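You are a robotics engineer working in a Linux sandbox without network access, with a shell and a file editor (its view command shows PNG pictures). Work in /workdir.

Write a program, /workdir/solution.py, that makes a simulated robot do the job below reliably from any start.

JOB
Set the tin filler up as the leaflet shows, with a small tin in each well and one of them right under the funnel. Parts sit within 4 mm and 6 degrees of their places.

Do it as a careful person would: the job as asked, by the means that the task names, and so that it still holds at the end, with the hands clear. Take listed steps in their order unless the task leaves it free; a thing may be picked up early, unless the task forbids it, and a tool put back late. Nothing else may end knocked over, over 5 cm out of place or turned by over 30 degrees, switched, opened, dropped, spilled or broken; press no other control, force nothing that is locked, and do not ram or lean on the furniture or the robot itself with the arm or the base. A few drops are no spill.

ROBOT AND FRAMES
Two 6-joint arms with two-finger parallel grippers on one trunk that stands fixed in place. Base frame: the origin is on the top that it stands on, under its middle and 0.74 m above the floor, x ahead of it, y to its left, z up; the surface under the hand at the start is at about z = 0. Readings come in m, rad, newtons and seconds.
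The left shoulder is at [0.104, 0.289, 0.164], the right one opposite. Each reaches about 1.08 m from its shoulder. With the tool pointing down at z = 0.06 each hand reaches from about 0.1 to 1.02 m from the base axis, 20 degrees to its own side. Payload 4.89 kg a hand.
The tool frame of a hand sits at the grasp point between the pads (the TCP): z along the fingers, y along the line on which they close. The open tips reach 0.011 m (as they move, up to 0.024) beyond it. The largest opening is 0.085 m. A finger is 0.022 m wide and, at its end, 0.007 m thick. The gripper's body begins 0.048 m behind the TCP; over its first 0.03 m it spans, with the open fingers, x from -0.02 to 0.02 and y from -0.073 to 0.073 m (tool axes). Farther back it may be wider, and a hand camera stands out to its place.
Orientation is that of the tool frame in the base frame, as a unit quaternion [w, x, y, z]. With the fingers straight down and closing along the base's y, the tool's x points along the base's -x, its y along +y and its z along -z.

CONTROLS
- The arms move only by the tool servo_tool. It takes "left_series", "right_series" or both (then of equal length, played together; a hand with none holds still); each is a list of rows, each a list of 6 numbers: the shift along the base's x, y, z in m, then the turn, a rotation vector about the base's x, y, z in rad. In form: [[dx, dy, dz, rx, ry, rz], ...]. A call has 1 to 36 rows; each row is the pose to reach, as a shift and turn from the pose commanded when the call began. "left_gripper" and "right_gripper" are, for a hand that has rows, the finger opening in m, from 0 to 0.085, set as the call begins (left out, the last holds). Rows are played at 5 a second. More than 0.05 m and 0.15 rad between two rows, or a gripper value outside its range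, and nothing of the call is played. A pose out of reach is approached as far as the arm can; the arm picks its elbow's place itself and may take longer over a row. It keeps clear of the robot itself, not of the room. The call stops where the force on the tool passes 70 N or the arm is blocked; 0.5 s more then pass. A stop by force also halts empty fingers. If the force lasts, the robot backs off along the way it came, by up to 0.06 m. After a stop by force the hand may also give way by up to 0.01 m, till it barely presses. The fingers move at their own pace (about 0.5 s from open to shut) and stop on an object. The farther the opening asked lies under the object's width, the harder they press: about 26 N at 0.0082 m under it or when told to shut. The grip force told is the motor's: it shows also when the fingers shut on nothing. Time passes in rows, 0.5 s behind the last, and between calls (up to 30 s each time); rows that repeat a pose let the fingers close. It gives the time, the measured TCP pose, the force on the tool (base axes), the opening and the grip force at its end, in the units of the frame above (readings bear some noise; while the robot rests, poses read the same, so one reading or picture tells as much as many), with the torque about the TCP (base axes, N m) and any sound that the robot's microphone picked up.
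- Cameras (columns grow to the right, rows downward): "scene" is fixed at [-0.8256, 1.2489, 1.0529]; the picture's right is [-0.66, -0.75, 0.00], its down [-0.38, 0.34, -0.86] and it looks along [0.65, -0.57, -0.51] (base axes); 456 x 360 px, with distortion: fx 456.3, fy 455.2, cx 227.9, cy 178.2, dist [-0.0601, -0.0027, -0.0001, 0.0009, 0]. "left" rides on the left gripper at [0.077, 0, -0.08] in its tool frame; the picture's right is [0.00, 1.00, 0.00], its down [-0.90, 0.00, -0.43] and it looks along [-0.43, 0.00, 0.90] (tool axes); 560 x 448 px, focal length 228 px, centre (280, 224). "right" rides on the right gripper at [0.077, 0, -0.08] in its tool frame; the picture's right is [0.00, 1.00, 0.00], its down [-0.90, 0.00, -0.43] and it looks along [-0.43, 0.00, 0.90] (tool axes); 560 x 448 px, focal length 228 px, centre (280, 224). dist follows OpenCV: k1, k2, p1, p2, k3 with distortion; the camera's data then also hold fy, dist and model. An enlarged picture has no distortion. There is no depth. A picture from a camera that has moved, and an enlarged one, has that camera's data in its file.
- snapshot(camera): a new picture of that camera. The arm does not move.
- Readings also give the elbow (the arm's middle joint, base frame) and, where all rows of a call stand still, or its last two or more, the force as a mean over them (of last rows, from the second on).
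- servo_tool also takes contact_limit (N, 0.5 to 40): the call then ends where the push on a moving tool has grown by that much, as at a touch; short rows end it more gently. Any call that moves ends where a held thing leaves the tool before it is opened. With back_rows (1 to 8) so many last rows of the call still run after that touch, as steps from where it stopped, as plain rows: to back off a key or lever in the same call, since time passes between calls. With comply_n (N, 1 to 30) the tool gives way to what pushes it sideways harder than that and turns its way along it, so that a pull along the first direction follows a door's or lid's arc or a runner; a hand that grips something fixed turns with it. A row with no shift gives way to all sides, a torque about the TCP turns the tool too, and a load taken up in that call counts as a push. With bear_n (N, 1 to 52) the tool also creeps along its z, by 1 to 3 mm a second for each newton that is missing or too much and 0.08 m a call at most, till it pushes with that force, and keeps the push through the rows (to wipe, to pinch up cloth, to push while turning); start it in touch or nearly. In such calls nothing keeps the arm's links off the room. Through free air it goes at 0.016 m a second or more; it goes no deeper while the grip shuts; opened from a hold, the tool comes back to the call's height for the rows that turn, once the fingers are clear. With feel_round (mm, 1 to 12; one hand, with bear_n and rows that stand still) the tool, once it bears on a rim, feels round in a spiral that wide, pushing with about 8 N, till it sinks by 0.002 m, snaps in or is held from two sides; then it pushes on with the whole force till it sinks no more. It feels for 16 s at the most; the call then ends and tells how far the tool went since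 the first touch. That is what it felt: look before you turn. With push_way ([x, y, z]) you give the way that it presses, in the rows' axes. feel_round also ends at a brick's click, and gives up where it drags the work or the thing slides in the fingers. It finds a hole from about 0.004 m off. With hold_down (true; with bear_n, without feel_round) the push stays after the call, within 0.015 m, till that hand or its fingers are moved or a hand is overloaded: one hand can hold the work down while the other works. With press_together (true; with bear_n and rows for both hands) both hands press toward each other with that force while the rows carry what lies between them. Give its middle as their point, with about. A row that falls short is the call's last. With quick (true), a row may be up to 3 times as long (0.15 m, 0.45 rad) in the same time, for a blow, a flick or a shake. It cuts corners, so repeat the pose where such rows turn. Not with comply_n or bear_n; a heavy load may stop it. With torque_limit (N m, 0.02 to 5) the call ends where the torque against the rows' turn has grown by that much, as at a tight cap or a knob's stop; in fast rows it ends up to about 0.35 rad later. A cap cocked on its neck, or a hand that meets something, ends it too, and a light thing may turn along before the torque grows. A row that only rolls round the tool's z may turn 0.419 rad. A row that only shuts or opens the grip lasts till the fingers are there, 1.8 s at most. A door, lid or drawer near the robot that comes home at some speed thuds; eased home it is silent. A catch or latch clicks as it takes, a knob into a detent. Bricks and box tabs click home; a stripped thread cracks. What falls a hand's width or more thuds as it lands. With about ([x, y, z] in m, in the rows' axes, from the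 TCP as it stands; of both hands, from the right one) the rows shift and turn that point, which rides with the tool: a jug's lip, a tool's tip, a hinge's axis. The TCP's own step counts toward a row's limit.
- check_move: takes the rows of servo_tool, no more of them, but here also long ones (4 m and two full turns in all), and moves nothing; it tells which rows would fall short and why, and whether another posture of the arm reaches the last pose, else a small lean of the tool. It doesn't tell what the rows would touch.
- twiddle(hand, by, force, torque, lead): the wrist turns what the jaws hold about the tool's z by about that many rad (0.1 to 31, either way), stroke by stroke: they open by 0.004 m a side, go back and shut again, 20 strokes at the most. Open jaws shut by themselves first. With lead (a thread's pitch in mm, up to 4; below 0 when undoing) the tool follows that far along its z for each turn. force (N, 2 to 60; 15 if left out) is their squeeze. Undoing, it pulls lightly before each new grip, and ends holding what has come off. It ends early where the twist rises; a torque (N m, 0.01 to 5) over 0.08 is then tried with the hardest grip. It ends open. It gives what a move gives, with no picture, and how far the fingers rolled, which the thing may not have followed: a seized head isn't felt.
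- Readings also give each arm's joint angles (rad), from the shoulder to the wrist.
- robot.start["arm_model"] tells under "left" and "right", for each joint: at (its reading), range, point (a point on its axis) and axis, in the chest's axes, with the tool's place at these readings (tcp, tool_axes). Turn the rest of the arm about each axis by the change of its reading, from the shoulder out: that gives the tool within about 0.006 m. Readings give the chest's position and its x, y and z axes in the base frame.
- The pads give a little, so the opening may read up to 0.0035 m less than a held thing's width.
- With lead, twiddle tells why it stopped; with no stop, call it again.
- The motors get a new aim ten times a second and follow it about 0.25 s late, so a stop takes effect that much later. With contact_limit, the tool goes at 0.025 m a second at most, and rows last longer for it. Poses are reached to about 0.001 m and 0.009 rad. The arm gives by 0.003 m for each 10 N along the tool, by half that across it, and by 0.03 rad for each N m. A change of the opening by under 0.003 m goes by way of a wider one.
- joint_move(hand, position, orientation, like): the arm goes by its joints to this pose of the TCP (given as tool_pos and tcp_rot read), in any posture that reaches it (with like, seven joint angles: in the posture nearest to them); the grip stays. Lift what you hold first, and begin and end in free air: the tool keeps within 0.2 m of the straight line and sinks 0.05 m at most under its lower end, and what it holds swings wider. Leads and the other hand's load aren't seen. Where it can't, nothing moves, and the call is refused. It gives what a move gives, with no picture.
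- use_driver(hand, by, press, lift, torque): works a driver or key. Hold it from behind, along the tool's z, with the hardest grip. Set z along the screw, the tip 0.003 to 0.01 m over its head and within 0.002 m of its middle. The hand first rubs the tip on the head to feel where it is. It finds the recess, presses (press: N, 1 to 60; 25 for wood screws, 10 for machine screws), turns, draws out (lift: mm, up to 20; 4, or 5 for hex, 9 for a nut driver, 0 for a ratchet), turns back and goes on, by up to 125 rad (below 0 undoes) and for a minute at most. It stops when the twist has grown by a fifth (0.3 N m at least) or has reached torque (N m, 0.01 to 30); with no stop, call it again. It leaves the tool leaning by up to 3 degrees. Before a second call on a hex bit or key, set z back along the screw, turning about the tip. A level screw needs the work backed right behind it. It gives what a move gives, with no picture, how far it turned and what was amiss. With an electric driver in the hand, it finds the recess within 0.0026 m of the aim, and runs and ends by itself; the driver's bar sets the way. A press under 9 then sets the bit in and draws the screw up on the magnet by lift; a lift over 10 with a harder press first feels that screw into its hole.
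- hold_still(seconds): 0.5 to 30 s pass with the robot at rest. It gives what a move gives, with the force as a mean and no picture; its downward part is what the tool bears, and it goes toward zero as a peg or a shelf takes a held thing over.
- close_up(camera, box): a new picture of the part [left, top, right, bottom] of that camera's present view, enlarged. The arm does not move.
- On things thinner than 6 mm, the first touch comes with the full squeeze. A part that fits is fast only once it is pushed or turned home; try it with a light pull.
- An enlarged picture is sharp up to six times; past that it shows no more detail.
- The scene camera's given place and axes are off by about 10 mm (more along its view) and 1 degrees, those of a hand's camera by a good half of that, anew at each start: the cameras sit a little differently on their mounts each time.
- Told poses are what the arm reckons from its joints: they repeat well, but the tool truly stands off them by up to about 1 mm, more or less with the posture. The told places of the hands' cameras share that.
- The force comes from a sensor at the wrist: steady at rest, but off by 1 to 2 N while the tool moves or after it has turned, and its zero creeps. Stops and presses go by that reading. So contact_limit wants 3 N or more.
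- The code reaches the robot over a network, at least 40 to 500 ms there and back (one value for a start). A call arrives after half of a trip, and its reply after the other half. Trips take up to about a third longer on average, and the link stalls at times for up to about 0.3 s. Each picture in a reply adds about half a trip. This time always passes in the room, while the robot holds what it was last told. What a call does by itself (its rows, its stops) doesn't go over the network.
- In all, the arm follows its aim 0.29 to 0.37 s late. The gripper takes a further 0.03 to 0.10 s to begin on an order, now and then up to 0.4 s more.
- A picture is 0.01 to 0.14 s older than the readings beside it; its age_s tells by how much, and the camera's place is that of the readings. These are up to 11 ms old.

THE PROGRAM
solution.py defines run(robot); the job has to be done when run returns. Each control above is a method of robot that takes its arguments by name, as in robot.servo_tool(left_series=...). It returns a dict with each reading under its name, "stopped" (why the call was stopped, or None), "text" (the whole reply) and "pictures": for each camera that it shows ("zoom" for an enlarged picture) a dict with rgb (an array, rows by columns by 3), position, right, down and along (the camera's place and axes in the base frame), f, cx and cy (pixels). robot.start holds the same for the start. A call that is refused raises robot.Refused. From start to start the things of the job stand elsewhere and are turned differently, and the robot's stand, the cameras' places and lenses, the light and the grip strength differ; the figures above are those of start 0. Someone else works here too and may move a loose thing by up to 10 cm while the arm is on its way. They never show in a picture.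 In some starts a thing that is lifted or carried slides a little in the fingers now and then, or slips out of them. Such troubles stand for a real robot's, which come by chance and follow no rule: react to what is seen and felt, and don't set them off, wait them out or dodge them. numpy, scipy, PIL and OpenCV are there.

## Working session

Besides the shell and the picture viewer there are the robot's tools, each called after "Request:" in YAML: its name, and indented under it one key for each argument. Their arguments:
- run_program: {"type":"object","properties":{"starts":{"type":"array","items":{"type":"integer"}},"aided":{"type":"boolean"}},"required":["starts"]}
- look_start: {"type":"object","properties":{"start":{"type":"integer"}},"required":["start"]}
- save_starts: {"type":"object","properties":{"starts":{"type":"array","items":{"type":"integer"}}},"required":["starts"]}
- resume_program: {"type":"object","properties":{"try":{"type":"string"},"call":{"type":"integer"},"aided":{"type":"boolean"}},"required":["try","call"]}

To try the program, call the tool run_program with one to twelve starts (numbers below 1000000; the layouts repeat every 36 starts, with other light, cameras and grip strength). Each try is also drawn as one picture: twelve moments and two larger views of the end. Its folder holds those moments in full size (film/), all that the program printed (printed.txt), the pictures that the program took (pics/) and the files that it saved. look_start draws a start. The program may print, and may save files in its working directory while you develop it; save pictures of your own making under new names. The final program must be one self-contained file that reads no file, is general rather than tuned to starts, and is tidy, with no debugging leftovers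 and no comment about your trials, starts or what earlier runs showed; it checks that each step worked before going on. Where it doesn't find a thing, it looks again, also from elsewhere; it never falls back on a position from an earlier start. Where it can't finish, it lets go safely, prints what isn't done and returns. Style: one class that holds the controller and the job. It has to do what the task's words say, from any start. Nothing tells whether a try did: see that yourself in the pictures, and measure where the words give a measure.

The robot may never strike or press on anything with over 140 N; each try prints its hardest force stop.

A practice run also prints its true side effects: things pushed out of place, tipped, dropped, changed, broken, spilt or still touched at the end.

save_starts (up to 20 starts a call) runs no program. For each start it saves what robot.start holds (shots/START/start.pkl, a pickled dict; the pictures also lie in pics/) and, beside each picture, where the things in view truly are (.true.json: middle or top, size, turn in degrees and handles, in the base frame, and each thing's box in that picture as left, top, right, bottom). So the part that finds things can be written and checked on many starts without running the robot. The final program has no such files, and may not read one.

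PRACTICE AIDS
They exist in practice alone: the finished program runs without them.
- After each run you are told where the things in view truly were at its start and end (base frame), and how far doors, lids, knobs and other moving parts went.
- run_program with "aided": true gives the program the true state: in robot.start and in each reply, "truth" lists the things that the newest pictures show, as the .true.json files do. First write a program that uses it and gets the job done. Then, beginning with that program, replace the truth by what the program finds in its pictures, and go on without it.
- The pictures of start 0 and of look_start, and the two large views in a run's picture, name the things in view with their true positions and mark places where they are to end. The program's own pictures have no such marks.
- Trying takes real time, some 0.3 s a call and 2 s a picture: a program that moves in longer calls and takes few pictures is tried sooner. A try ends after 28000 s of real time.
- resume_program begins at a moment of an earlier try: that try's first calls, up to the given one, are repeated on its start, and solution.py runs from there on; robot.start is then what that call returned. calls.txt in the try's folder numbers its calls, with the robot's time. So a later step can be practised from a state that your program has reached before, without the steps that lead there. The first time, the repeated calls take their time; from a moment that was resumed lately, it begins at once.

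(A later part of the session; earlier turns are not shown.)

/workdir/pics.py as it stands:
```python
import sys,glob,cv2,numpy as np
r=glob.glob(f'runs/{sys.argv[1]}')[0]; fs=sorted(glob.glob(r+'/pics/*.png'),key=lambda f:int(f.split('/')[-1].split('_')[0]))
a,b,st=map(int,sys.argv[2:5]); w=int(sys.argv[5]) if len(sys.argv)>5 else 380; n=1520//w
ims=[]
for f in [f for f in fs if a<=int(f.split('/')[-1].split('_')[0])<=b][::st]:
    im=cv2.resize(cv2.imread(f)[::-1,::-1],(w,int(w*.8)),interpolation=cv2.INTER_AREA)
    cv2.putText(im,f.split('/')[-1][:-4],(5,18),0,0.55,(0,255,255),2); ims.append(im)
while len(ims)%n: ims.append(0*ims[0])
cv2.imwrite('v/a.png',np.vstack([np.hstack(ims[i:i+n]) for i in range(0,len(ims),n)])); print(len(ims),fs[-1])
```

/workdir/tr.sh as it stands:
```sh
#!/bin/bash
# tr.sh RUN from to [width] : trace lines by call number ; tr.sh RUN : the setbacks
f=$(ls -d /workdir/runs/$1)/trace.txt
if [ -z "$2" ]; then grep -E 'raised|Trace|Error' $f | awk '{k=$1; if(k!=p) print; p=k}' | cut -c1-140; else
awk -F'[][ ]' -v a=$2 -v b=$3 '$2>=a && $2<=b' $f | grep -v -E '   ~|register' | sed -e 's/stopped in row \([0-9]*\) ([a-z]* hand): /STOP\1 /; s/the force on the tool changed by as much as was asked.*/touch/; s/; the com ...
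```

```bash
cd /workdir && ./tr.sh 034_start25 354 391 170; ls runs/034_start25/pics | grep png | awk -F_ '$1>385 && $1<440' | tr '\n' ' '; python3 pics.py 034_start25 385 432 1 380
```

```text
[354 801s] refit funnel [352, 354] sup 0.45 share 1.86 moved [-0.4 0.1 -0.3] err[0.7 0.4 -0.2] T64.4/64
[354 801s] plan funnel 1 0.0 [] right 7.35 0.056 take [193.6 168.3 60.2] [3.6 -3.4 -8.7] put [263.7 116.8 138.7] [-9.2 3. -2.6]
[354 801s] grasp
[355 805s] . l 13 [-244.4 44.2 390.9] {G0.085} lag [0.1 -0.1 -0.4 1. 4.1 -0.6] F [0.9 10.4 4.4] w85.1 g0.0 
[356 809s] . r 16 [-166.6 173.8 -4.9] {G0.085} lag [-0.3 -0. -0.2 1.5 6.9 0.8] F [0.2 -1.2 0.2] w85.1 g0.0 
[357 809s] fit funnel [357] sup 0.35 share 0.94 moved [-0. 0.5 0. ] err[0.6 0.9 -0.2] T64.4/64
[358 813s] . r 14 [-0.3 0.3 -69.9] {L7, G0.068} lag [0.1 0.2 0.3 0.4 -1.7 0.6] F [-0.2 0.4 -0.1] w68.4 g0.0 
[359 813s] fit funnel [359] sup 0.38 share 1.00 moved [0.1 0. 0. ] err[0.8 0.9 -0.2] T64.4/64
[360 816s] . r 8 [14.6 -13.6 -34.6] {L7, G0.068} lag [0.3 -0.7 0.1 0.4 0.3 0.5] F [0. 0.3 0.1] w68.4 g0.0 
[361 816s] fit funnel [361] sup 0.43 share 1.00 moved [-0. 0.2 0. ] err[0.7 1.1 -0.2] T64.4/64
[362 817s] . r 1 [0. 0.1 0. ] {L7, G0.068} lag [0.1 0.1 -0.1 0.4 0.2 0.5] F [0.1 -0.1 0.2] w68.4 g0.0 
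[363 819s] . r 3 [0. 0. 0.] {G0.047} lag [0. 0. -0.4 -7.8 -3.6 -1.3] F [-0.3 0. 0.4] w55.5 g39.6 
[363 819s] carry
[364 825s] . r 27 [-0.2 0.2 130.3] {L18} lag [-0.1 -0.1 -0.1 2.2 2.6 -0.7] F [0.3 -0.1 -1.6] w57.4 g37.2 
[365 832s] . r 30 [70.5 -52.6 26. ] {} lag [-0.5 -0.4 0.3 -5.2 2. -2.9] F [3. -3.3 -5.5] w56.2 g34.2 
[366 836s] . l 12 [320.2 19.2 -245.3] {G0.085} lag [0.1 -0.6 0.2 -0.9 0.6 4.7] F [0.7 9.4 6.6] w85.1 g0.1 
[368 836s] fit funnel [367, 368] sup 0.09 share 1.89 moved [5.8 -1.7 -4.8] err[57.2 -22.5 -25.6] T0.7/77
[368 836s] fit funnel [367, 368] sup 0.09 share 1.80 moved [-2. -0.5 -3. ] err[49.5 -21.3 -31.8] T3.1/77
[368 836s] fit funnel [367, 368] sup 0.11 share 1.80 moved [3.3 -3.6 -10.7] err[49.9 -19. -34.9] T7.7/77
[368 836s] fit funnel [367, 368] sup 0.09 share 1.78 moved [-4.2 0.8 2.7] err[47.3 -20. -34.2] T3.0/77
[368 836s] fit funnel [367, 368] sup 0.05 share 1.90 moved [-6.6 0.3 2.4] err[35.1 -9.8 -25.3] T9.6/77
[368 836s] fit funnel [367, 368] sup 0.01 share 1.74 moved [4.7 -1.3 -3.9] err[56.1 -22.1 -48.7] T0.3/77
[368 836s] fit funnel [367, 368] sup 0.03 share 1.79 moved [4.7 -1.4 -2.1] err[41.6 -6.1 -33.2] T5.7/77
[368 836s] fit funnel [367, 368] sup 0.01 share 1.78 moved [6.3 -2.5 1.3] err[57.8 -23.3 -51.5] T5.9/77
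[368 836s] fit funnel [367, 368] sup 0.02 share 1.78 moved [7.1 -2.6 0.9] err[39.1 -2.1 -33.7] T1.9/77
[368 836s] fit funnel [367, 368] sup 0.00 share 1.82 moved [3.6 -1.2 0.3] err[55.1 -22. -60.5] T1.8/77
[368 836s] fit funnel [367, 368] sup 0.01 share 1.76 moved [3.9 -1.3 -0. ] err[31. 4.7 -37.9] T0.6/77
[368 836s] fit funnel [367, 368] sup 0.10 share 1.70 moved [4.8 -2.3 -5.8] err[51.9 -21.7 -27. ] T8.1/77
[368 836s] fit funnel [367, 368] sup 0.10 share 1.66 moved [-1.2 -0.3 -2.5] err[44.7 -19.3 -31.6] T11.6/77
[368 836s] fit funnel [367, 368] sup 0.06 share 1.93 moved [-1.7 -0.7 -1.8] err[40.1 -14.6 -25.4] T5.8/77
[368 836s] fit funnel [367, 368] sup 0.10 share 1.73 moved [0.4 -0.7 2.9] err[45.2 -19.3 -34.1] T6.8/77
[368 836s] fit funnel [367, 368] sup 0.04 share 1.90 moved [4. -2.8 2.5] err[40.5 -11.2 -23.5] T6.5/77
[368 836s] fit funnel [367, 368] sup 0.10 share 1.63 moved [-4. 2. 7.8] err[39.7 -16.3 -37.1] T11.8/77
[368 836s] fit funnel [367, 368] sup 0.04 share 1.87 moved [-8.1 0.8 3.1] err[23.1 -2.2 -25.4] T13.7/77
[368 836s] fit funnel [367, 368] sup 0.02 share 1.67 moved [-10.9 3.4 0.7] err[31.7 -14.5 -52.1] T16.4/77
[368 836s] fit funnel [367, 368] sup 0.04 share 1.82 moved [-9. 2.7 5.5] err[16.9 5.2 -25.5] T15.9/77
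[368 836s] fit funnel [367, 368] sup 0.01 share 1.72 moved [-3.4 1.4 0. ] err[38. -16.1 -60.7] T11.7/77
[368 836s] fit funnel [367, 368] sup 0.02 share 1.78 moved [-6.5 1.4 2.2] err[14.1 9.4 -31.3] T13.7/77
[368 836s] fit funnel [367, 368] sup 0.11 share 1.85 moved [6. -3.3 -6. ] err[61.8 -25.5 -25.8] T15.1/77
[368 836s] fit funnel [367, 368] sup 0.11 share 1.80 moved [-5.3 0.3 -5.6] err[51.6 -22.3 -33.3] T7.0/77
[368 836s] fit funnel [367, 368] sup 0.11 share 1.83 moved [3.9 -3.3 -8.4] err[55.4 -20.3 -32.5] T13.5/77
[368 836s] fit funnel [367, 368] sup 0.11 share 1.77 moved [-8.3 2.5 -0.2] err[49.7 -20.4 -35.8] T6.6/77
[368 836s] fit funnel [367, 368] sup 0.06 share 1.78 moved [3.9 -3.2 -4.6] err[51.1 -15. -33.1] T8.5/77
[368 836s] fit funnel [367, 368] sup 0.01 share 1.76 moved [0.1 0. -2.9] err[59.3 -23.3 -46.4] T9.0/77
[368 836s] fit funnel [367, 368] sup 0.05 share 1.80 moved [5.3 -1.4 0.9] err[48.1 -8.1 -31.8] T11.9/77
[368 836s] fit funnel [367, 368] sup 0.01 share 1.78 moved [-2.4 0.6 0.1] err[57.9 -23.1 -51.4] T5.9/77
[368 836s] fit funnel [367, 368] sup 0.02 share 1.78 moved [-3.5 1.8 2.1] err[35. 0.3 -34.9] T6.3/77
[368 836s] fit funnel [367, 368] sup 0.00 share 1.84 moved [-6.9 2.2 -0.4] err[54.6 -21.8 -59.8] T4.8/77
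[368 836s] fit funnel [367, 368] sup 0.02 share 1.77 moved [-3.1 0.2 3.6] err[31.1 3.9 -37.7] T4.2/77
[368 836s] fit funnel [367, 368] sup 0.11 share 1.79 moved [6. -2.7 -4.9] err[48.7 -20.7 -25.8] T14.7/77
[368 836s] fit funnel [367, 368] sup 0.12 share 1.78 moved [1.8 -1.3 -1.5] err[42.3 -18.5 -30. ] T17.1/77
[368 836s] fit funnel [367, 368] sup 0.05 share 1.91 moved [2.4 -0.5 -2.7] err[39.5 -12.9 -25. ] T9.0/77
[368 836s] fit funnel [367, 368] sup 0.10 share 1.61 moved [0.3 0.7 -0. ] err[38.5 -15.8 -36.2] T14.9/77
[368 836s] fit funnel [367, 368] sup 0.07 share 1.80 moved [-7.3 0.8 4.9] err[24.2 -6.1 -18.8] T23.1/77
[368 836s] fit funnel [367, 368] sup 0.09 share 1.62 moved [3.5 -0.4 6.9] err[39.4 -16.2 -37. ] T12.4/77
[368 836s] fit funnel [367, 368] sup 0.06 share 1.78 moved [-8.9 0.2 3.2] err[17. -1.1 -22. ] T22.4/77
[368 836s] fit funnel [367, 368] sup 0.02 share 1.65 moved [-1.9 1.5 0.2] err[31.8 -13.6 -51.2] T17.0/77
[368 836s] fit funnel [367, 368] sup 0.04 share 1.82 moved [-3.5 0.9 1. ] err[16.8 5.2 -25.5] T15.8/77
[368 836s] fit funnel [367, 368] sup 0.01 share 1.72 moved [2.5 -0.8 -4.1] err[33.9 -15.1 -63.1] T15.2/77
[368 836s] fit funnel [367, 368] sup 0.02 share 1.78 moved [-0.2 -0.7 -3.1] err[14.6 9.2 -31. ] T14.2/77
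[368 836s] fit funnel [367, 368] sup 0.10 share 1.86 moved [3.1 -1. -6.9] err[63. -24.5 -25. ] T17.8/77
[368 836s] fit funnel [367, 368] sup 0.10 share 1.86 moved [0.8 -0.3 0.6] err[62.9 -24.6 -25.1] T17.8/77
[368 836s] fit funnel [367, 368] sup 0.09 share 1.86 moved [5.5 -2.3 -3.1] err[61.7 -20.8 -26.3] T16.0/77
[368 836s] fit funnel [367, 368] sup 0.11 share 1.81 moved [-8.6 1.6 1. ] err[55.7 -23.4 -32.4] T12.4/77
[368 836s] fit funnel [367, 368] sup 0.04 share 1.80 moved [-4.6 1.6 -4.8] err[48. -12. -33.2] T13.3/77
[368 836s] fit funnel [367, 368] sup 0.02 share 1.63 moved [1.1 -0.5 -0.1] err[67.7 -26.2 -41.2] T15.8/77
[368 836s] fit funnel [367, 368] sup 0.05 share 1.80 moved [-0.8 0.6 1.6] err[48.2 -8. -31.8] T12.0/77
[368 836s] fit funnel [367, 368] sup 0.04 share 1.57 moved [6.3 -2.5 -1.7] err[75.2 -28.9 -50.4] T16.9/77
[368 836s] fit funnel [367, 368] sup 0.03 share 1.77 moved [2.9 -0.1 2.9] err[48.2 -3.8 -35.7] T15.0/77
[368 836s] fit funnel [367, 368] sup 0.02 share 1.68 moved [0. -0.2 -2.8] err[71.1 -27.4 -59.1] T20.8/77
[368 836s] fit funnel [367, 368] sup 0.02 share 1.73 moved [-1.6 -0. -6.2] err[40.1 1.2 -49.9] T14.6/77
[368 836s] fit funnel [367, 368] sup 0.12 share 1.78 moved [-0.7 -0.7 -1.2] err[36.3 -16.9 -20.6] T33.5/77
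[368 836s] fit funnel [367, 368] sup 0.12 share 1.74 moved [2.8 -1.5 -3.1] err[36.1 -16.5 -29.5] T24.6/77
[368 836s] fit funnel [367, 368] sup 0.04 share 1.79 moved [-2.3 1.5 2.6] err[29. -9. -16.8] T34.8/77
[368 836s] fit funnel [367, 368] sup 0.10 share 1.70 moved [0.3 0.5 2.7] err[30. -13.3 -30.7] T30.4/77
[368 836s] fit funnel [367, 368] sup 0.09 share 1.88 moved [-4.7 -0.3 1.4] err[20.9 -5.2 -17.9] T27.6/77
[368 836s] fit funnel [367, 368] sup 0.08 share 1.70 moved [-7.4 2.3 3.8] err[18.6 -10.3 -36.7] T34.9/77
[368 836s] fit funnel [367, 368] sup 0.05 share 1.76 moved [-0.6 -1.8 3.5] err[19.2 -1.1 -15.8] T28.2/77
[368 836s] fit funnel [367, 368] sup 0.06 share 1.80 moved [-6.5 3.9 4.3] err[15.8 -7.6 -43.2] T32.1/77
[368 836s] fit funnel [367, 368] sup 0.03 share 1.73 moved [1. -0.9 -5.6] err[15.2 5.4 -24.9] T24.6/77
[368 836s] fit funnel [367, 368] sup 0.06 share 1.86 moved [-5.6 3. 6.2] err[13.1 -7.2 -48.3] T29.6/77
[368 836s] fit funnel [367, 368] sup 0.02 share 1.78 moved [-1.9 -0.1 -0.3] err[6.5 11.7 -19.6] T27.7/77
[368 836s] fit funnel [367, 368] sup 0.06 share 1.62 moved [4.1 -1.4 -0.6] err[69. -26.5 -15.4] T33.9/77
[368 836s] fit funnel [367, 368] sup 0.10 share 1.85 moved [-4.9 1.4 -2.7] err[63.6 -24.9 -24.5] T19.3/77
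[368 836s] fit funnel [367, 368] sup 0.06 share 1.73 moved [2.5 -1.4 -1.5] err[64.8 -21.9 -22.3] T28.0/77
[368 836s] fit funnel [367, 368] sup 0.05 share 1.74 moved [-4.2 1. 2.2] err[68. -26.5 -26.7] T24.6/77
[368 836s] fit funnel [367, 368] sup 0.05 share 1.82 moved [-1.3 1. -2.3] err[58.4 -14.9 -29.1] T28.6/77
[368 836s] fit funnel [367, 368] sup 0.02 share 1.41 moved [0.5 -0.3 3. ] err[76.4 -29. -32.9] T33.2/77
[368 836s] fit funnel [367, 368] sup 0.06 share 1.77 moved [-0.3 -1.4 2.9] err[56.8 -12.7 -30. ] T32.0/77
[368 836s] fit funnel [367, 368] sup 0.02 share 1.53 moved [0.7 -0.4 -5. ] err[80.2 -30.3 -47.9] T30.2/77
[368 836s] fit funnel [367, 368] sup 0.02 share 1.77 moved [-3.7 1.4 0.2] err[50.8 -5.3 -38.7] T24.2/77
[368 836s] fit funnel [367, 368] sup 0.01 share 1.50 moved [-2.1 -0.4 0.9] err[81. -31.5 -49. ] T29.6/77
[368 836s] fit funnel [367, 368] sup 0.03 share 1.77 moved [0.9 0.3 3.9] err[52.9 -1.7 -41. ] T28.6/77
[368 836s] fit funnel [367, 368] sup 0.13 share 1.69 moved [-3.4 -0.1 -2.2] err[28.3 -14.5 -18.9] T41.7/77
[368 836s] fit funnel [367, 368] sup 0.11 share 1.51 moved [-5.6 1. 4.4] err[21.2 -11.8 -18.4] T47.8/77
[368 836s] fit funnel [367, 368] sup 0.07 share 1.68 moved [-3.5 -0.2 -2.5] err[22.6 -9.1 -17.7] T47.4/77
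[368 836s] fit funnel [367, 368] sup 0.09 share 1.67 moved [2.5 -0.2 3.2] err[24.4 -11.5 -25.7] T40.0/77
[368 836s] fit funnel [367, 368] sup 0.08 share 1.86 moved [2.4 -2.4 -0.1] err[22.9 -5.7 -14. ] T31.6/77
[368 836s] fit funnel [367, 368] sup 0.08 share 1.66 moved [-0.4 -0.1 2.7] err[16.6 -9.8 -32.4] T40.3/77
[368 836s] fit funnel [367, 368] sup 0.05 share 1.82 moved [-2.3 -1.4 -1.1] err[12.6 0.8 -13.5] T37.2/77
[368 836s] fit funnel [367, 368] sup 0.06 share 1.75 moved [0.9 -0.6 2.1] err[12.9 -8.8 -39.1] T37.5/77
[368 836s] fit funnel [367, 368] sup 0.03 share 1.84 moved [3.8 -1.9 -0. ] err[13.1 5.9 -11. ] T37.7/77
[368 836s] fit funnel [367, 368] sup 0.06 share 1.90 moved [-0.2 1.2 2.7] err[6.9 -5.3 -44.6] T38.4/77
[368 836s] fit funnel [367, 368] sup 0.03 share 1.85 moved [0.3 -0.4 3.9] err[4.1 13. -5.6] T43.8/77
[368 836s] fit funnel [367, 368] sup 0.06 share 1.54 moved [-1.8 0.3 -1. ] err[67.4 -26.3 -11.6] T43.8/77
[368 836s] fit funnel [367, 368] sup 0.06 share 1.62 moved [-5.1 1.5 1.2] err[69. -26.6 -15.5] T33.9/77
[368 836s] fit funnel [367, 368] sup 0.06 share 1.56 moved [1.4 -0.6 6.5] err[69.2 -23. -10.8] T43.6/77
[368 836s] fit funnel [367, 368] sup 0.07 share 1.23 moved [2. -2. 3.6] err[80.9 -31.7 -19.2] T37.6/77
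[368 836s] fit funnel [367, 368] sup 0.05 share 1.75 moved [-4.9 2.1 -1.3] err[61.5 -16. -25.2] T32.4/77
[368 836s] fit funnel [367, 368] sup 0.06 share 1.01 moved [4. -3.5 9. ] err[87.8 -34.8 -20. ] T42.8/77
[368 836s] fit funnel [367, 368] sup 0.06 share 1.74 moved [-6.5 1.5 2.7] err[58.5 -12.3 -27.9] T34.5/77
[368 836s] fit funnel [367, 368] sup 0.03 share 1.34 moved [-0.9 0.5 -6.5] err[87.9 -32.4 -41.6] T36.4/77
[368 836s] fit funnel [367, 368] sup 0.03 share 1.57 moved [3.1 -0.6 2.6] err[66.8 -10.2 -34.6] T41.4/77
[368 836s] fit funnel [367, 368] sup 0.04 share 1.15 moved [4.4 -1.9 2.3] err[98.1 -36.3 -38.9] T43.4/77
[368 836s] fit funnel [367, 368] sup 0.02 share 1.59 moved [0.6 0.2 2. ] err[62.9 -5.3 -41.9] T42.8/77
[368 836s] replan
[369 858s] . r 17 [-3.7 1.4 10.6] {} lag [0.2 0.6 0. 0.1 1.4 4. ] F [0.9 -0.5 -4.6] w56.2 g34.1 
[370 861s] . l 10 [131.5 -76.4 -0.1] {G0.085} lag [-0. 0.5 0.6 -3.1 -6.1 -2.8] F [0.9 12.8 7.7] w85.1 g0.0 
[372 861s] fit funnel [371, 372] sup 0.11 share 1.64 moved [0.7 -0.9 -1.1] err[20.7 -30.4 4.8] T0.9/36
[372 861s] fit funnel [371, 372] sup 0.08 share 1.62 moved [0.1 -1. 0.2] err[20.1 -30.5 -1.9] T1.3/36
[372 861s] fit funnel [371, 372] sup 0.06 share 1.64 moved [-2.5 -0.2 -0.6] err[18.6 -25.5 -1.4] T4.4/36
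[372 861s] fit funnel [371, 372] sup 0.06 share 1.64 moved [2.5 -1.4 1.3] err[22.5 -30.9 -8.7] T4.2/36
[372 861s] fit funnel [371, 372] sup 0.04 share 1.66 moved [-2.6 2.4 3.6] err[19.5 -18.7 -3.9] T1.0/36
[372 861s] fit funnel [371, 372] sup 0.04 share 1.72 moved [-0.5 0.6 -0.3] err[19.5 -28.9 -18.4] T1.3/36
[372 861s] fit funnel [371, 372] sup 0.03 share 1.75 moved [-2.9 1. -6.7] err[20.3 -15.9 -20.9] T0.9/36
[372 861s] fit funnel [371, 372] sup 0.04 share 1.82 moved [1.1 -0.4 -0.5] err[21.1 -29.9 -26.5] T4.2/36
[372 861s] fit funnel [371, 372] sup 0.03 share 1.75 moved [2.7 -3.4 1.3] err[27. -16.2 -19.6] T4.4/36
[372 861s] fit funnel [371, 372] sup 0.05 share 1.89 moved [-2.4 2.2 -6.2] err[17.6 -27.3 -40.2] T0.8/36
[372 861s] fit funnel [371, 372] sup 0.03 share 1.78 moved [1.5 -2.8 -2.9] err[26.8 -11.3 -30.6] T4.6/36
[372 861s] fit funnel [371, 372] sup 0.10 share 1.66 moved [3.7 -4.5 0.9] err[20.2 -30.2 6.5] T0.2/36
[372 861s] fit funnel [371, 372] sup 0.07 share 1.53 moved [0.1 -0.7 -0.1] err[15.8 -25.5 -2.4] T5.9/36
[372 861s] fit funnel [371, 372] sup 0.08 share 1.58 moved [-4.4 2. 0.6] err[12.5 -18.7 -0.1] T14.3/36
[372 861s] fit funnel [371, 372] sup 0.07 share 1.65 moved [2.1 -3. 7.2] err[17. -26.9 -3. ] T3.9/36
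[372 861s] fit funnel [371, 372] sup 0.04 share 1.57 moved [-6.1 5.8 0. ] err[11.3 -10.1 -6.9] T13.8/36
[372 861s] fit funnel [371, 372] sup 0.04 share 1.74 moved [1.5 -1.6 0.9] err[15.6 -24.6 -17.2] T5.4/36
[372 861s] fit funnel [371, 372] sup 0.03 share 1.62 moved [-3.7 4. 1.1] err[14.1 -6.9 -12.2] T12.4/36
[372 861s] fit funnel [371, 372] sup 0.06 share 1.73 moved [-6.2 6.3 -3.6] err[7.1 -15.8 -29.6] T14.9/36
[372 861s] fit funnel [371, 372] sup 0.04 share 1.70 moved [-2.5 4.2 -1.4] err[15.6 -1.8 -20.9] T13.0/36
[372 861s] fit funnel [371, 372] sup 0.05 share 1.90 moved [0.9 -1.6 -6.3] err[13.4 -22.8 -40.2] T5.5/36
[372 861s] fit funnel [371, 372] sup 0.04 share 1.68 moved [-6.3 7.9 -2.1] err[12.2 6.8 -28. ] T13.6/36
[372 861s] fit funnel [371, 372] sup 0.10 share 1.62 moved [0.8 -1. 1.8] err[24.2 -34.3 8.9] T6.6/36
[372 861s] fit funnel [371, 372] sup 0.08 share 1.62 moved [-3.3 2.8 0.6] err[20.9 -31.3 -0.3] T2.4/36
[372 861s] fit funnel [371, 372] sup 0.07 share 1.61 moved [-2.3 -0.4 -0.9] err[22.8 -30.2 -0.8] T2.6/36
[372 861s] fit funnel [371, 372] sup 0.07 share 1.63 moved [-1.9 3.1 1. ] err[23.1 -32. -7.7] T5.5/36
[372 861s] fit funnel [371, 372] sup 0.03 share 1.60 moved [1.6 -1. -0.9] err[28.5 -27.4 -7.9] T5.3/36
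[372 861s] fit funnel [371, 372] sup 0.05 share 1.65 moved [-1.9 2.2 1.2] err[23.9 -33.7 -15.5] T8.7/36
[372 861s] fit funnel [371, 372] sup 0.03 share 1.63 moved [2.7 -3.6 -0.7] err[31.4 -26.6 -14.7] T8.2/36
< truncated lines 148-152 >
...it funnel [371, 372] sup 0.08 share 1.53 moved [2.1 -2.2 -4.4] err[15.2 -24.1 1.7] T7.9/36
[372 861s] fit funnel [371, 372] sup 0.15 share 1.71 moved [-8.6 10.7 0.7] err[2.9 -9.4 -0.8] T27.0/36
[372 861s] fit funnel [371, 372] sup 0.17 share 1.72 moved [-10.3 8.3 -0.5] err[2.6 -8. -0.1] T28.7/36
[372 861s] fit funnel [371, 372] sup 0.10 share 1.75 moved [-7.4 8.1 2.6] err[2.5 -10.3 -6.6] T25.9/36
[372 861s] fit funnel [371, 372] sup 0.09 share 1.70 moved [-3.5 0.5 6.1] err[9.2 -10.2 0.7] T23.8/36
[372 861s] fit funnel [371, 372] sup 0.07 share 1.81 moved [-7.2 9.4 2.6] err[1.1 -7.2 -14.2] T28.4/36
[372 861s] fit funnel [371, 372] sup 0.04 share 1.70 moved [-2.9 2.8 -2.1] err[9.5 -2.3 -13.2] T19.3/36
[372 861s] fit funnel [371, 372] sup 0.06 share 1.82 moved [-2.4 3.1 -0.2] err[4.4 -11.7 -24.7] T21.9/36
[372 861s] fit funnel [371, 372] sup 0.04 share 1.80 moved [-3.6 3.7 1.1] err[8.6 4.2 -15.7] T21.7/36
[372 861s] fit funnel [371, 372] sup 0.06 share 1.79 moved [0.4 -2. 0.9] err[5.5 -15.1 -31.2] T18.2/36
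[372 861s] fit funnel [371, 372] sup 0.04 share 1.71 moved [-1.2 0.9 -3.6] err[10.9 7. -26.1] T15.8/36
[372 861s] fit funnel [371, 372] sup 0.09 share 1.63 moved [-0.3 0.2 0.8] err[26.3 -36.7 9.7] T10.6/36
[372 861s] fit funnel [371, 372] sup 0.06 share 1.61 moved [1.5 -2.2 -0.9] err[29.7 -40.8 0.3] T19.5/36
[372 861s] fit funnel [371, 372] sup 0.05 share 1.61 moved [2. -4.9 -0.7] err[31.1 -39.1 1.1] T18.5/36
[372 861s] fit funnel [371, 372] sup 0.06 share 1.61 moved [-1.1 0.5 2.7] err[28.6 -39.8 -3.7] T18.1/36
[372 861s] fit funnel [371, 372] sup 0.02 share 1.59 moved [2.4 -1.9 -2.7] err[33.9 -33.5 -8.1] T14.6/36
[372 861s] fit funnel [371, 372] sup 0.04 share 1.64 moved [-3.6 4.5 -0.2] err[27.8 -37.6 -14.2] T15.9/36
[372 861s] fit funnel [371, 372] sup 0.01 share 1.62 moved [4.3 -5.5 -1.3] err[38.3 -34.5 -13.8] T20.2/36
[372 861s] fit funnel [371, 372] sup 0.05 share 1.75 moved [-6.1 8.1 -1.1] err[26.8 -35.8 -22.8] T14.2/36
[372 861s] fit funnel [371, 372] sup 0.03 share 1.70 moved [-0.8 1.1 -4.9] err[35.7 -25.3 -24.6] T15.3/36
[372 861s] fit funnel [371, 372] sup 0.01 share 1.81 moved [-3.2 3.2 -2.7] err[31.3 -42.4 -32. ] T11.9/36
[372 861s] fit funnel [371, 372] sup 0.03 share 1.62 moved [-0.8 0.9 -1. ] err[38.2 -22.8 -27.8] T18.3/36
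[372 861s] fit funnel [371, 372] sup 0.06 share 1.68 moved [-3.5 4.8 0.5] err[5.1 -12.1 8.4] T34.5/36
[372 861s] fit funnel [371, 372] sup 0.17 share 1.71 moved [-3.7 6.1 -1.2] err[2.3 -8. -0.3] T28.8/36
[372 861s] fit funnel [371, 372] sup 0.17 share 1.72 moved [-5.2 2.6 -3.3] err[2.5 -7.9 -0.2] T28.8/36
[372 861s] fit funnel [371, 372] sup 0.23 share 1.75 moved [-6.3 8.5 5. ] err[-2.8 -2.7 -1.1] T35.2/36
[372 861s] fit funnel [371, 372] sup 0.29 share 1.75 moved [-7. 3.5 1.5] err[-0.2 -0.7 -0.1] T35.1/36
[372 861s] replan
[373 872s] . r 2 [-0.1 -0.3 9.8] {L18} lag [0.1 -0.4 0.3 1.6 -3.8 -4.3] F [0. 0. -1.3] w56.2 g34.1 
[374 875s] . r 13 [-3.7 -2.1 8.2] {} lag [-0.1 0.2 -0.4 -3.4 0.3 -1.1] F [-1.7 1.5 1.1] w56.2 g33.5 
[376 875s] fit funnel [375, 376] sup 0.25 share 1.78 moved [0.2 -0.1 1.9] err[-0.1 -0.3 1.9] T1.6/5
[376 875s] fit funnel [375, 376] sup 0.24 share 1.79 moved [0.8 0.1 7.9] err[0.5 -0.1 -0.1] T1.8/5
[376 875s] fit funnel [375, 376] sup 0.24 share 1.79 moved [-3.1 -0.9 6.8] err[0.5 -0. -0.1] T1.8/5
[376 875s] fit funnel [375, 376] sup 0.09 share 1.79 moved [2. -3. 7.2] err[1.6 -3.2 -8.8] T1.7/5
[376 875s] fit funnel [375, 376] sup 0.03 share 1.86 moved [3.6 -4.5 -4.8] err[11.1 -2.7 -18.7] T8.5/5
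[376 875s] fit funnel [375, 376] sup 0.05 share 1.93 moved [-0.1 0.1 4.4] err[-0.4 -0.1 -19.6] T1.3/5
[376 875s] fit funnel [375, 376] sup 0.03 share 1.86 moved [2.6 -2.2 2.1] err[14. 0.7 -18.6] T5.0/5
[376 875s] fit funnel [375, 376] sup 0.07 share 1.95 moved [2.1 -1.6 -9.6] err[1.8 -1.8 -41.6] T1.8/5
[376 875s] fit funnel [375, 376] sup 0.04 share 1.88 moved [-1.4 2. -5.5] err[13.9 5.9 -33.1] T2.2/5
[376 875s] fit funnel [375, 376] sup 0.07 share 1.97 moved [1.2 -0.7 -4.6] err[0.9 -0.8 -44.6] T0.3/5
[376 875s] fit funnel [375, 376] sup 0.03 share 1.87 moved [-0.6 0.2 0.9] err[18.6 5. -33.7] T1.1/5
[376 875s] fit funnel [375, 376] sup 0.25 share 1.78 moved [5.2 -5.7 1.1] err[-0.2 -0.3 1.9] T1.6/5
[376 875s] fit funnel [375, 376] sup 0.10 share 1.77 moved [-0.3 -2.5 4.5] err[-6.5 3.8 -2.6] T9.7/5
[376 875s] fit funnel [375, 376] sup 0.24 share 1.79 moved [2.7 -7.2 6. ] err[0.6 -0. -0.3] T1.9/5
[376 875s] fit funnel [375, 376] sup 0.09 share 1.81 moved [1.3 -3.3 6.9] err[-5.7 3.8 -8.1] T10.4/5
[376 875s] fit funnel [375, 376] sup 0.04 share 1.82 moved [-1.1 -1.6 1.1] err[-0.1 7.4 -12.3] T10.2/5
[376 875s] fit funnel [375, 376] sup 0.05 share 1.92 moved [-5.8 6.3 -0.6] err[-13.6 14.4 -23.5] T11.1/5
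[376 875s] fit funnel [375, 376] sup 0.04 share 1.87 moved [-2.2 2.6 -2.3] err[2.1 13.3 -22.8] T11.9/5
[376 875s] fit funnel [375, 376] sup 0.05 share 1.93 moved [-1.6 -0.5 -4.9] err[-10.2 8.5 -35.7] T10.6/5
[376 875s] fit funnel [375, 376] sup 0.04 share 1.88 moved [-0.2 0. -4.4] err[7.3 12.5 -32. ] T8.7/5
[376 875s] fit funnel [375, 376] sup 0.05 share 1.89 moved [-7. 7.9 -3. ] err[-16.4 17.8 -41.7] T16.8/5
[376 875s] fit funnel [375, 376] sup 0.05 share 1.87 moved [-2.7 3. 3.3] err[8. 17.3 -31.5] T8.8/5
[376 875s] fit funnel [375, 376] sup 0.25 share 1.78 moved [-4.9 5.5 1.6] err[-0.1 -0.3 1.9] T1.6/5
[376 875s] fit funnel [375, 376] sup 0.24 share 1.80 moved [-4.8 5.8 8.5] err[0.7 -0.8 0.9] T1.3/5
[376 875s] fit funnel [375, 376] sup 0.13 share 1.80 moved [-1.4 -2.9 2.3] err[7.9 -8.4 -4. ] T10.6/5
[376 875s] fit funnel [375, 376] sup 0.07 share 1.77 moved [4.1 -2.8 4. ] err[10.4 -10.3 -11.5] T13.4/5
[376 875s] fit funnel [375, 376] sup 0.03 share 1.85 moved [-2.7 2.5 -6. ] err[11.2 -2.7 -18.8] T8.8/5
[376 875s] fit funnel [375, 376] sup 0.05 share 1.80 moved [-0.3 1. 0.5] err[6.9 -7.4 -23. ] T12.5/5
[376 875s] fit funnel [375, 376] sup 0.02 share 1.84 moved [1.4 -1.7 -6.8] err[19.9 -6.7 -26.1] T7.3/5
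[376 875s] fit funnel [375, 376] sup 0.05 share 1.79 moved [2.2 -1.5 -5.9] err[10.1 -10.8 -37.2] T15.0/5
[376 875s] fit funnel [375, 376] sup 0.03 share 1.86 moved [-3.5 3.6 -5.1] err[19.6 -1.1 -31. ] T6.3/5
[376 875s] fit funnel [375, 376] sup 0.06 share 1.97 moved [-6.1 7.6 -4.8] err[2.6 -2.5 -44.1] T2.1/5
[376 875s] fit funnel [375, 376] sup 0.04 share 1.89 moved [1.3 0. 2.5] err[29. -4.5 -30. ] T10.1/5
[376 875s] fit funnel [375, 376] sup 0.22 share 1.77 moved [7.9 -10.3 -1.3] err[-2.3 0.5 1.4] T3.5/5
[376 875s] fit funnel [375, 376] sup 0.10 share 1.77 moved [5.4 -8.6 2.3] err[-6.4 3.9 -2.6] T9.6/5
[376 875s] fit funnel [375, 376] sup 0.09 share 1.76 moved [6. -6.7 6.1] err[-1.7 6.7 1.7] T10.0/5
[376 875s] fit funnel [375, 376] sup 0.08 share 1.84 moved [4. -7. 2.7] err[-9.5 7.3 -9.8] T15.7/5
[376 875s] fit funnel [375, 376] sup 0.03 share 1.85 moved [-1.5 1.2 -1.3] err[-6.8 17.2 -12.8] T21.8/5
[376 875s] fit funnel [375, 376] sup 0.05 share 1.93 moved [1.8 -1.6 -2.6] err[-13.2 14.5 -22.8] T12.1/5
[376 875s] fit funnel [375, 376] sup 0.06 share 1.88 moved [0.5 2.3 -6.9] err[-2.3 20.8 -25.6] T20.5/5
[376 875s] fit funnel [375, 376] sup 0.04 share 1.90 moved [4.7 -4. -6.7] err[-11.9 13.8 -34.5] T13.3/5
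[376 875s] fit funnel [375, 376] sup 0.04 share 1.86 moved [0.2 0.4 -1.7] err[-0.1 21.5 -27.6] T15.5/5
[376 875s] fit funnel [375, 376] sup 0.05 share 1.89 moved [1.6 -1.7 -6.4] err[-16.6 17.9 -41.9] T17.1/5
[376 875s] fit funnel [375, 376] sup 0.03 share 1.87 moved [5.4 -5.4 0.5] err[7.6 18.3 -32.5] T11.4/5
[376 875s] fit funnel [375, 376] sup 0.12 share 1.67 moved [-2.4 2.6 -1. ] err[7.3 -8.6 0.7] T18.3/5
[376 875s] fit funnel [375, 376] sup 0.13 share 1.81 moved [-3.6 4.4 2. ] err[7.7 -8.6 -3.9] T10.6/5
[376 875s] fit funnel [375, 376] sup 0.13 share 1.80 moved [-7. 3.2 0.3] err[7.9 -8.4 -4. ] T10.6/5
[376 875s] fit funnel [375, 376] sup 0.07 share 1.72 moved [-2.2 4.2 2.1] err[10.7 -10.5 -11.5] T15.8/5
[376 875s] fit funnel [375, 376] sup 0.05 share 1.79 moved [-3.7 2.5 -0.2] err[16.4 -9.7 -10.6] T14.8/5
[376 875s] fit funnel [375, 376] sup 0.05 share 1.80 moved [-2. 3.3 0.9] err[12.5 -13.1 -20.3] T15.7/5
[376 875s] fit funnel [375, 376] sup 0.03 share 1.81 moved [1.6 -0.9 2.7] err[26.9 -13.5 -13.7] T15.9/5
[376 875s] fit funnel [375, 376] sup 0.05 share 1.81 moved [-0.5 1. -5.5] err[15.5 -17.3 -34.4] T15.6/5
[376 875s] fit funnel [375, 376] sup 0.03 share 1.88 moved [-0.8 2.3 -5.3] err[29.8 -10.7 -27.7] T14.2/5
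[376 875s] fit funnel [375, 376] sup 0.06 share 1.85 moved [-0.3 1.1 -5.5] err[17.3 -18.9 -42. ] T14.9/5
[376 875s] fit funnel [375, 376] sup 0.04 share 1.85 moved [0.1 0.2 0.6] err[35.9 -13.2 -27.9] T17.5/5
[376 875s] fit funnel [375, 376] sup 0.08 share 1.70 moved [2.7 -5.9 2.2] err[-13.7 11.7 9.2] T26.7/5
[376 875s] fit funnel [375, 376] sup 0.04 share 1.78 moved [0. -1.9 -0.4] err[-18.9 18.5 -0.5] T25.5/5
[376 875s] fit funnel [375, 376] sup 0.02 share 1.73 moved [0.2 0. 1. ] err[-14.6 21.2 1. ] T29.2/5
[376 875s] fit funnel [375, 376] sup 0.05 share 1.77 moved [3.1 -3.6 0.6] err[-18.4 19.7 -6.5] T28.0/5
[376 875s] fit funnel [375, 376] sup 0.02 share 1.78 moved [0.2 1.2 1.5] err[-13.1 26.1 -5.4] T26.8/5
[376 875s] fit funnel [375, 376] sup 0.02 share 1.92 moved [3.6 -3.8 -5.1] err[-20.5 22.3 -19.2] T24.8/5
[376 875s] fit funnel [375, 376] sup 0.03 share 1.89 moved [0.5 1. -1.2] err[-11.3 29.4 -15.1] T32.3/5
[376 875s] fit funnel [375, 376] sup 0.03 share 1.91 moved [-0. -1.8 1.1] err[-26.7 27.2 -20. ] T27.9/5
[376 875s] fit funnel [375, 376] sup 0.02 share 1.85 moved [-1.4 3.9 -0.1] err[-11.6 36. -21. ] T30.3/5
[376 875s] fit funnel [375, 376] sup 0.02 share 1.94 moved [2.8 -4. -4.1] err[-26.5 27.8 -32.2] T27.5/5
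[376 875s] fit funnel [375, 376] sup 0.04 share 1.94 moved [-2.6 1.6 4.8] err[-11.3 37.3 -23.1] T28.4/5
[376 875s] fit funnel [375, 376] sup 0.06 share 1.55 moved [2.6 -5.6 3.3] err[18.6 -23.8 8.6] T29.1/5
[376 875s] fit funnel [375, 376] sup 0.07 share 1.77 moved [-0.5 0.7 -1.4] err[18. -20.3 -3.1] T29.7/5
[376 875s] fit funnel [375, 376] sup 0.06 share 1.68 moved [-4.5 3.4 -5.6] err[17.5 -16.1 -5.5] T24.2/5
[376 875s] fit funnel [375, 376] sup 0.06 share 1.80 moved [3.6 -3.6 -5.9] err[24.8 -27.5 -14.6] T25.1/5
[376 875s] fit funnel [375, 376] sup 0.06 share 1.73 moved [-2.6 2.3 -10.5] err[25.4 -18.5 -15.4] T20.9/5
[376 875s] fit funnel [375, 376] sup 0.06 share 1.95 moved [2.1 -3.9 1.5] err[25.9 -30.6 -14.2] T28.6/5
[376 875s] fit funnel [375, 376] sup 0.02 share 1.83 moved [1.5 -2.7 2.1] err[35.4 -24.7 -8.1] T32.8/5
[376 875s] fit funnel [375, 376] sup 0.05 share 1.85 moved [3.7 -5.2 4.2] err[30. -34.7 -18.5] T29.2/5
[376 875s] fit funnel [375, 376] sup 0.01 share 1.75 moved [1. -0.3 -1. ] err[40.9 -23.6 -16.3] T28.6/5
[376 875s] fit funnel [375, 376] sup 0.04 share 2.00 moved [2.1 -3.4 2.6] err[31. -35.8 -27.2] T28.6/5
[376 875s] fit funnel [375, 376] sup 0.03 share 1.76 moved [0.5 -0.4 -1. ] err[46.4 -25. -21.4] T28.2/5
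[376 875s] fit funnel [375, 376] sup 0.02 share 1.65 moved [0.6 -3. -1.4] err[-21.3 20.5 11.6] T39.4/5
[376 875s] fit funnel [375, 376] sup 0.02 share 1.68 moved [3.7 -6. 0.3] err[-21.5 21.4 7.1] T36.3/5
[376 875s] fit funnel [375, 376] sup 0.02 share 1.71 moved [1.6 0.3 0.5] err[-19.6 28.5 6.9] T36.6/5
[376 875s] fit funnel [375, 376] sup 0.04 share 1.86 moved [4.1 -3.8 -5.1] err[-24.6 27.4 -4.4] T38.4/5
[376 875s] fit funnel [375, 376] sup 0.02 share 1.85 moved [2.7 2.2 -2.6] err[-17.9 35.1 -2.6] T38.7/5
[376 875s] fit funnel [375, 376] sup 0.04 share 1.85 moved [5.1 -5. 1.8] err[-27.1 30.1 -3.6] T41.9/5
[376 875s] fit funnel [375, 376] sup 0.02 share 1.80 moved [3.6 -3. 0. ] err[-16.3 34.5 -6.5] T32.7/5
[376 875s] fit funnel [375, 376] sup 0.02 share 1.90 moved [-0.4 1.2 -1.6] err[-36.1 40.1 -13.2] T41.2/5
[376 875s] fit funnel [375, 376] sup 0.01 share 1.92 moved [5.2 -5.8 -1.9] err[-14.1 36.3 -15. ] T35.5/5
[376 875s] fit funnel [375, 376] sup 0.03 share 1.93 moved [1.9 -1.2 3.6] err[-37.2 41.5 -14.1] T43.7/5
[376 875s] fit funnel [375, 376] sup 0.02 share 1.96 moved [-1.5 0.7 0.3] err[-20.1 47.4 -19.3] T40.7/5
[376 875s] fit funnel [375, 376] sup 0.07 share 1.55 moved [3.4 -4.8 4.8] err[25.1 -29.2 15.5] T40.8/5
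[376 875s] fit funnel [375, 376] sup 0.07 share 1.77 moved [-3.2 4.5 -6.6] err[22. -23.8 -2. ] T35.4/5
[376 875s] fit funnel [375, 376] sup 0.04 share 1.70 moved [2.6 -5.8 3.7] err[30.9 -32.2 10.3] T43.2/5
[376 875s] fit funnel [375, 376] sup 0.06 share 1.91 moved [-1.8 2.6 -7.4] err[26.8 -29.5 -8.9] T34.5/5
[376 875s] fit funnel [375, 376] sup 0.04 share 1.73 moved [2.2 -2.7 4.9] err[37.1 -31.1 7.5] T42.9/5
[376 875s] fit funnel [375, 376] sup 0.07 share 1.93 moved [1.6 -3.4 1. ] err[33.7 -39.3 -6.6] T44.2/5
[376 875s] fit funnel [375, 376] sup 0.04 share 1.82 moved [2.1 -3.7 1.3] err[43.6 -34.1 -0.2] T40.0/5
[376 875s] fit funnel [375, 376] sup 0.07 share 1.97 moved [3.9 -4.3 0.5] err[39.4 -44.1 -13.2] T45.0/5
[376 875s] fit funnel [375, 376] sup 0.04 share 1.85 moved [3.5 -4.4 -2.5] err[51.6 -36.7 -8.1] T43.5/5
[376 875s] fit funnel [375, 376] sup 0.04 share 2.00 moved [2.5 -2.1 0.5] err[41.5 -45.7 -19.4] T41.4/5
[376 875s] fit funnel [375, 376] sup 0.03 share 1.83 moved [0.7 0.1 -1.4] err[55.4 -34.2 -11. ] T40.5/5
[377 897s] . r 11 [-1.2 1.2 -53.9] {L10} lag [-0.4 0.1 0.3 0.5 2.1 1.3] F [-1. 0.1 -0.2] w56.2 g34.8 
[379 897s] fit funnel [378, 379] sup 0.30 share 1.70 moved [-1.1 -0.9 -1.2] err[-0.9 -1.3 0.5] T0.8/5
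[380 899s] . r 1 [1.7 0.3 -1.7] {L10} lag [0.7 -0.2 -0.5 4. 4.6 0. ] F [0. -0.3 -1.4] w56.2 g34.6 
[381 901s] . r 6 [0.1 -0. -25.1] {L5} lag [-0.2 0.1 0.6 -7.2 -1.8 -0.1] F [0.1 0.5 -0.3] w56.2 g33.6 
[381 901s] let_go right
[382 902s] . r 3 [0. 0. 0.] {G0.067} lag [0. 0. 0. 0. 0. 0.] F [0.1 0.6 0.2] w67.6 g0.1 
[384 902s] refit funnel [383, 384] sup 0.04 share 1.51 moved [6.1 6.3 -2. ] err[-6.1 7.3 28.5] T5.1/20
[384 902s] confirm funnel
[385 906s] . r 9 [-76.4 1.8 53.9] {G0.085} lag [-0.4 -0.2 -0.3 4.1 3. 3.9] F [0.1 1.2 1.6] w85.1 g0.1 
[387 908s] . l 6 [-93.1 -8.6 -93.4] {G0.085} lag [-0. -0.4 -0.3 5. 3.9 3.3] F [1.4 11.6 7.7] w85.1 g0.1 
[388 908s] refit funnel [386, 388] sup 0.02 share 1.35 moved [7.1 2.5 -6.1] err[-5.1 3.6 24.5] T6.9/20
[389 913s] . r 18 [115.9 -67.1 -0.1] {G0.085} lag [0.6 0.9 -0.2 -2.5 4.2 -5.4] F [1.3 -0.4 1.9] w85.1 g0.0 
[390 913s] refit funnel [386, 388, 390] sup 0.02 share 2.44 moved [0.9 7.8 -0.8] err[-11.3 8.8 29.8] T1.8/20
[390 913s] lose raised Setback('a funnel is not where it was')
[390 913s] do_step raised Setback('a funnel is not where it was')
[390 913s] find funnel
[391 918s] . r 14 [-105.5 28.6 -64.6] {G0.085} lag [-0.4 -0.4 0.5 -4.1 -5.2 4.1] F [0.7 0.5 1.6] w85.1 g0.1 
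386_zoom.png 389_zoom.png 392_zoom.png 394_zoom.png 397_zoom.png 399_zoom.png 401_zoom.png 408_zoom.png 409_zoom.png 412_zoom.png 413_zoom.png 416_zoom.png 417_zoom.png 420_zoom.png 421_zoom.png 425_zoom.png 426_zoom.png 428_zoom.png 430_zoom.png 432_zoom.png 434_zoom.png 436_zoom.png 438_zoom.png 20 runs/034_start25/pics/463_zoom.png
```

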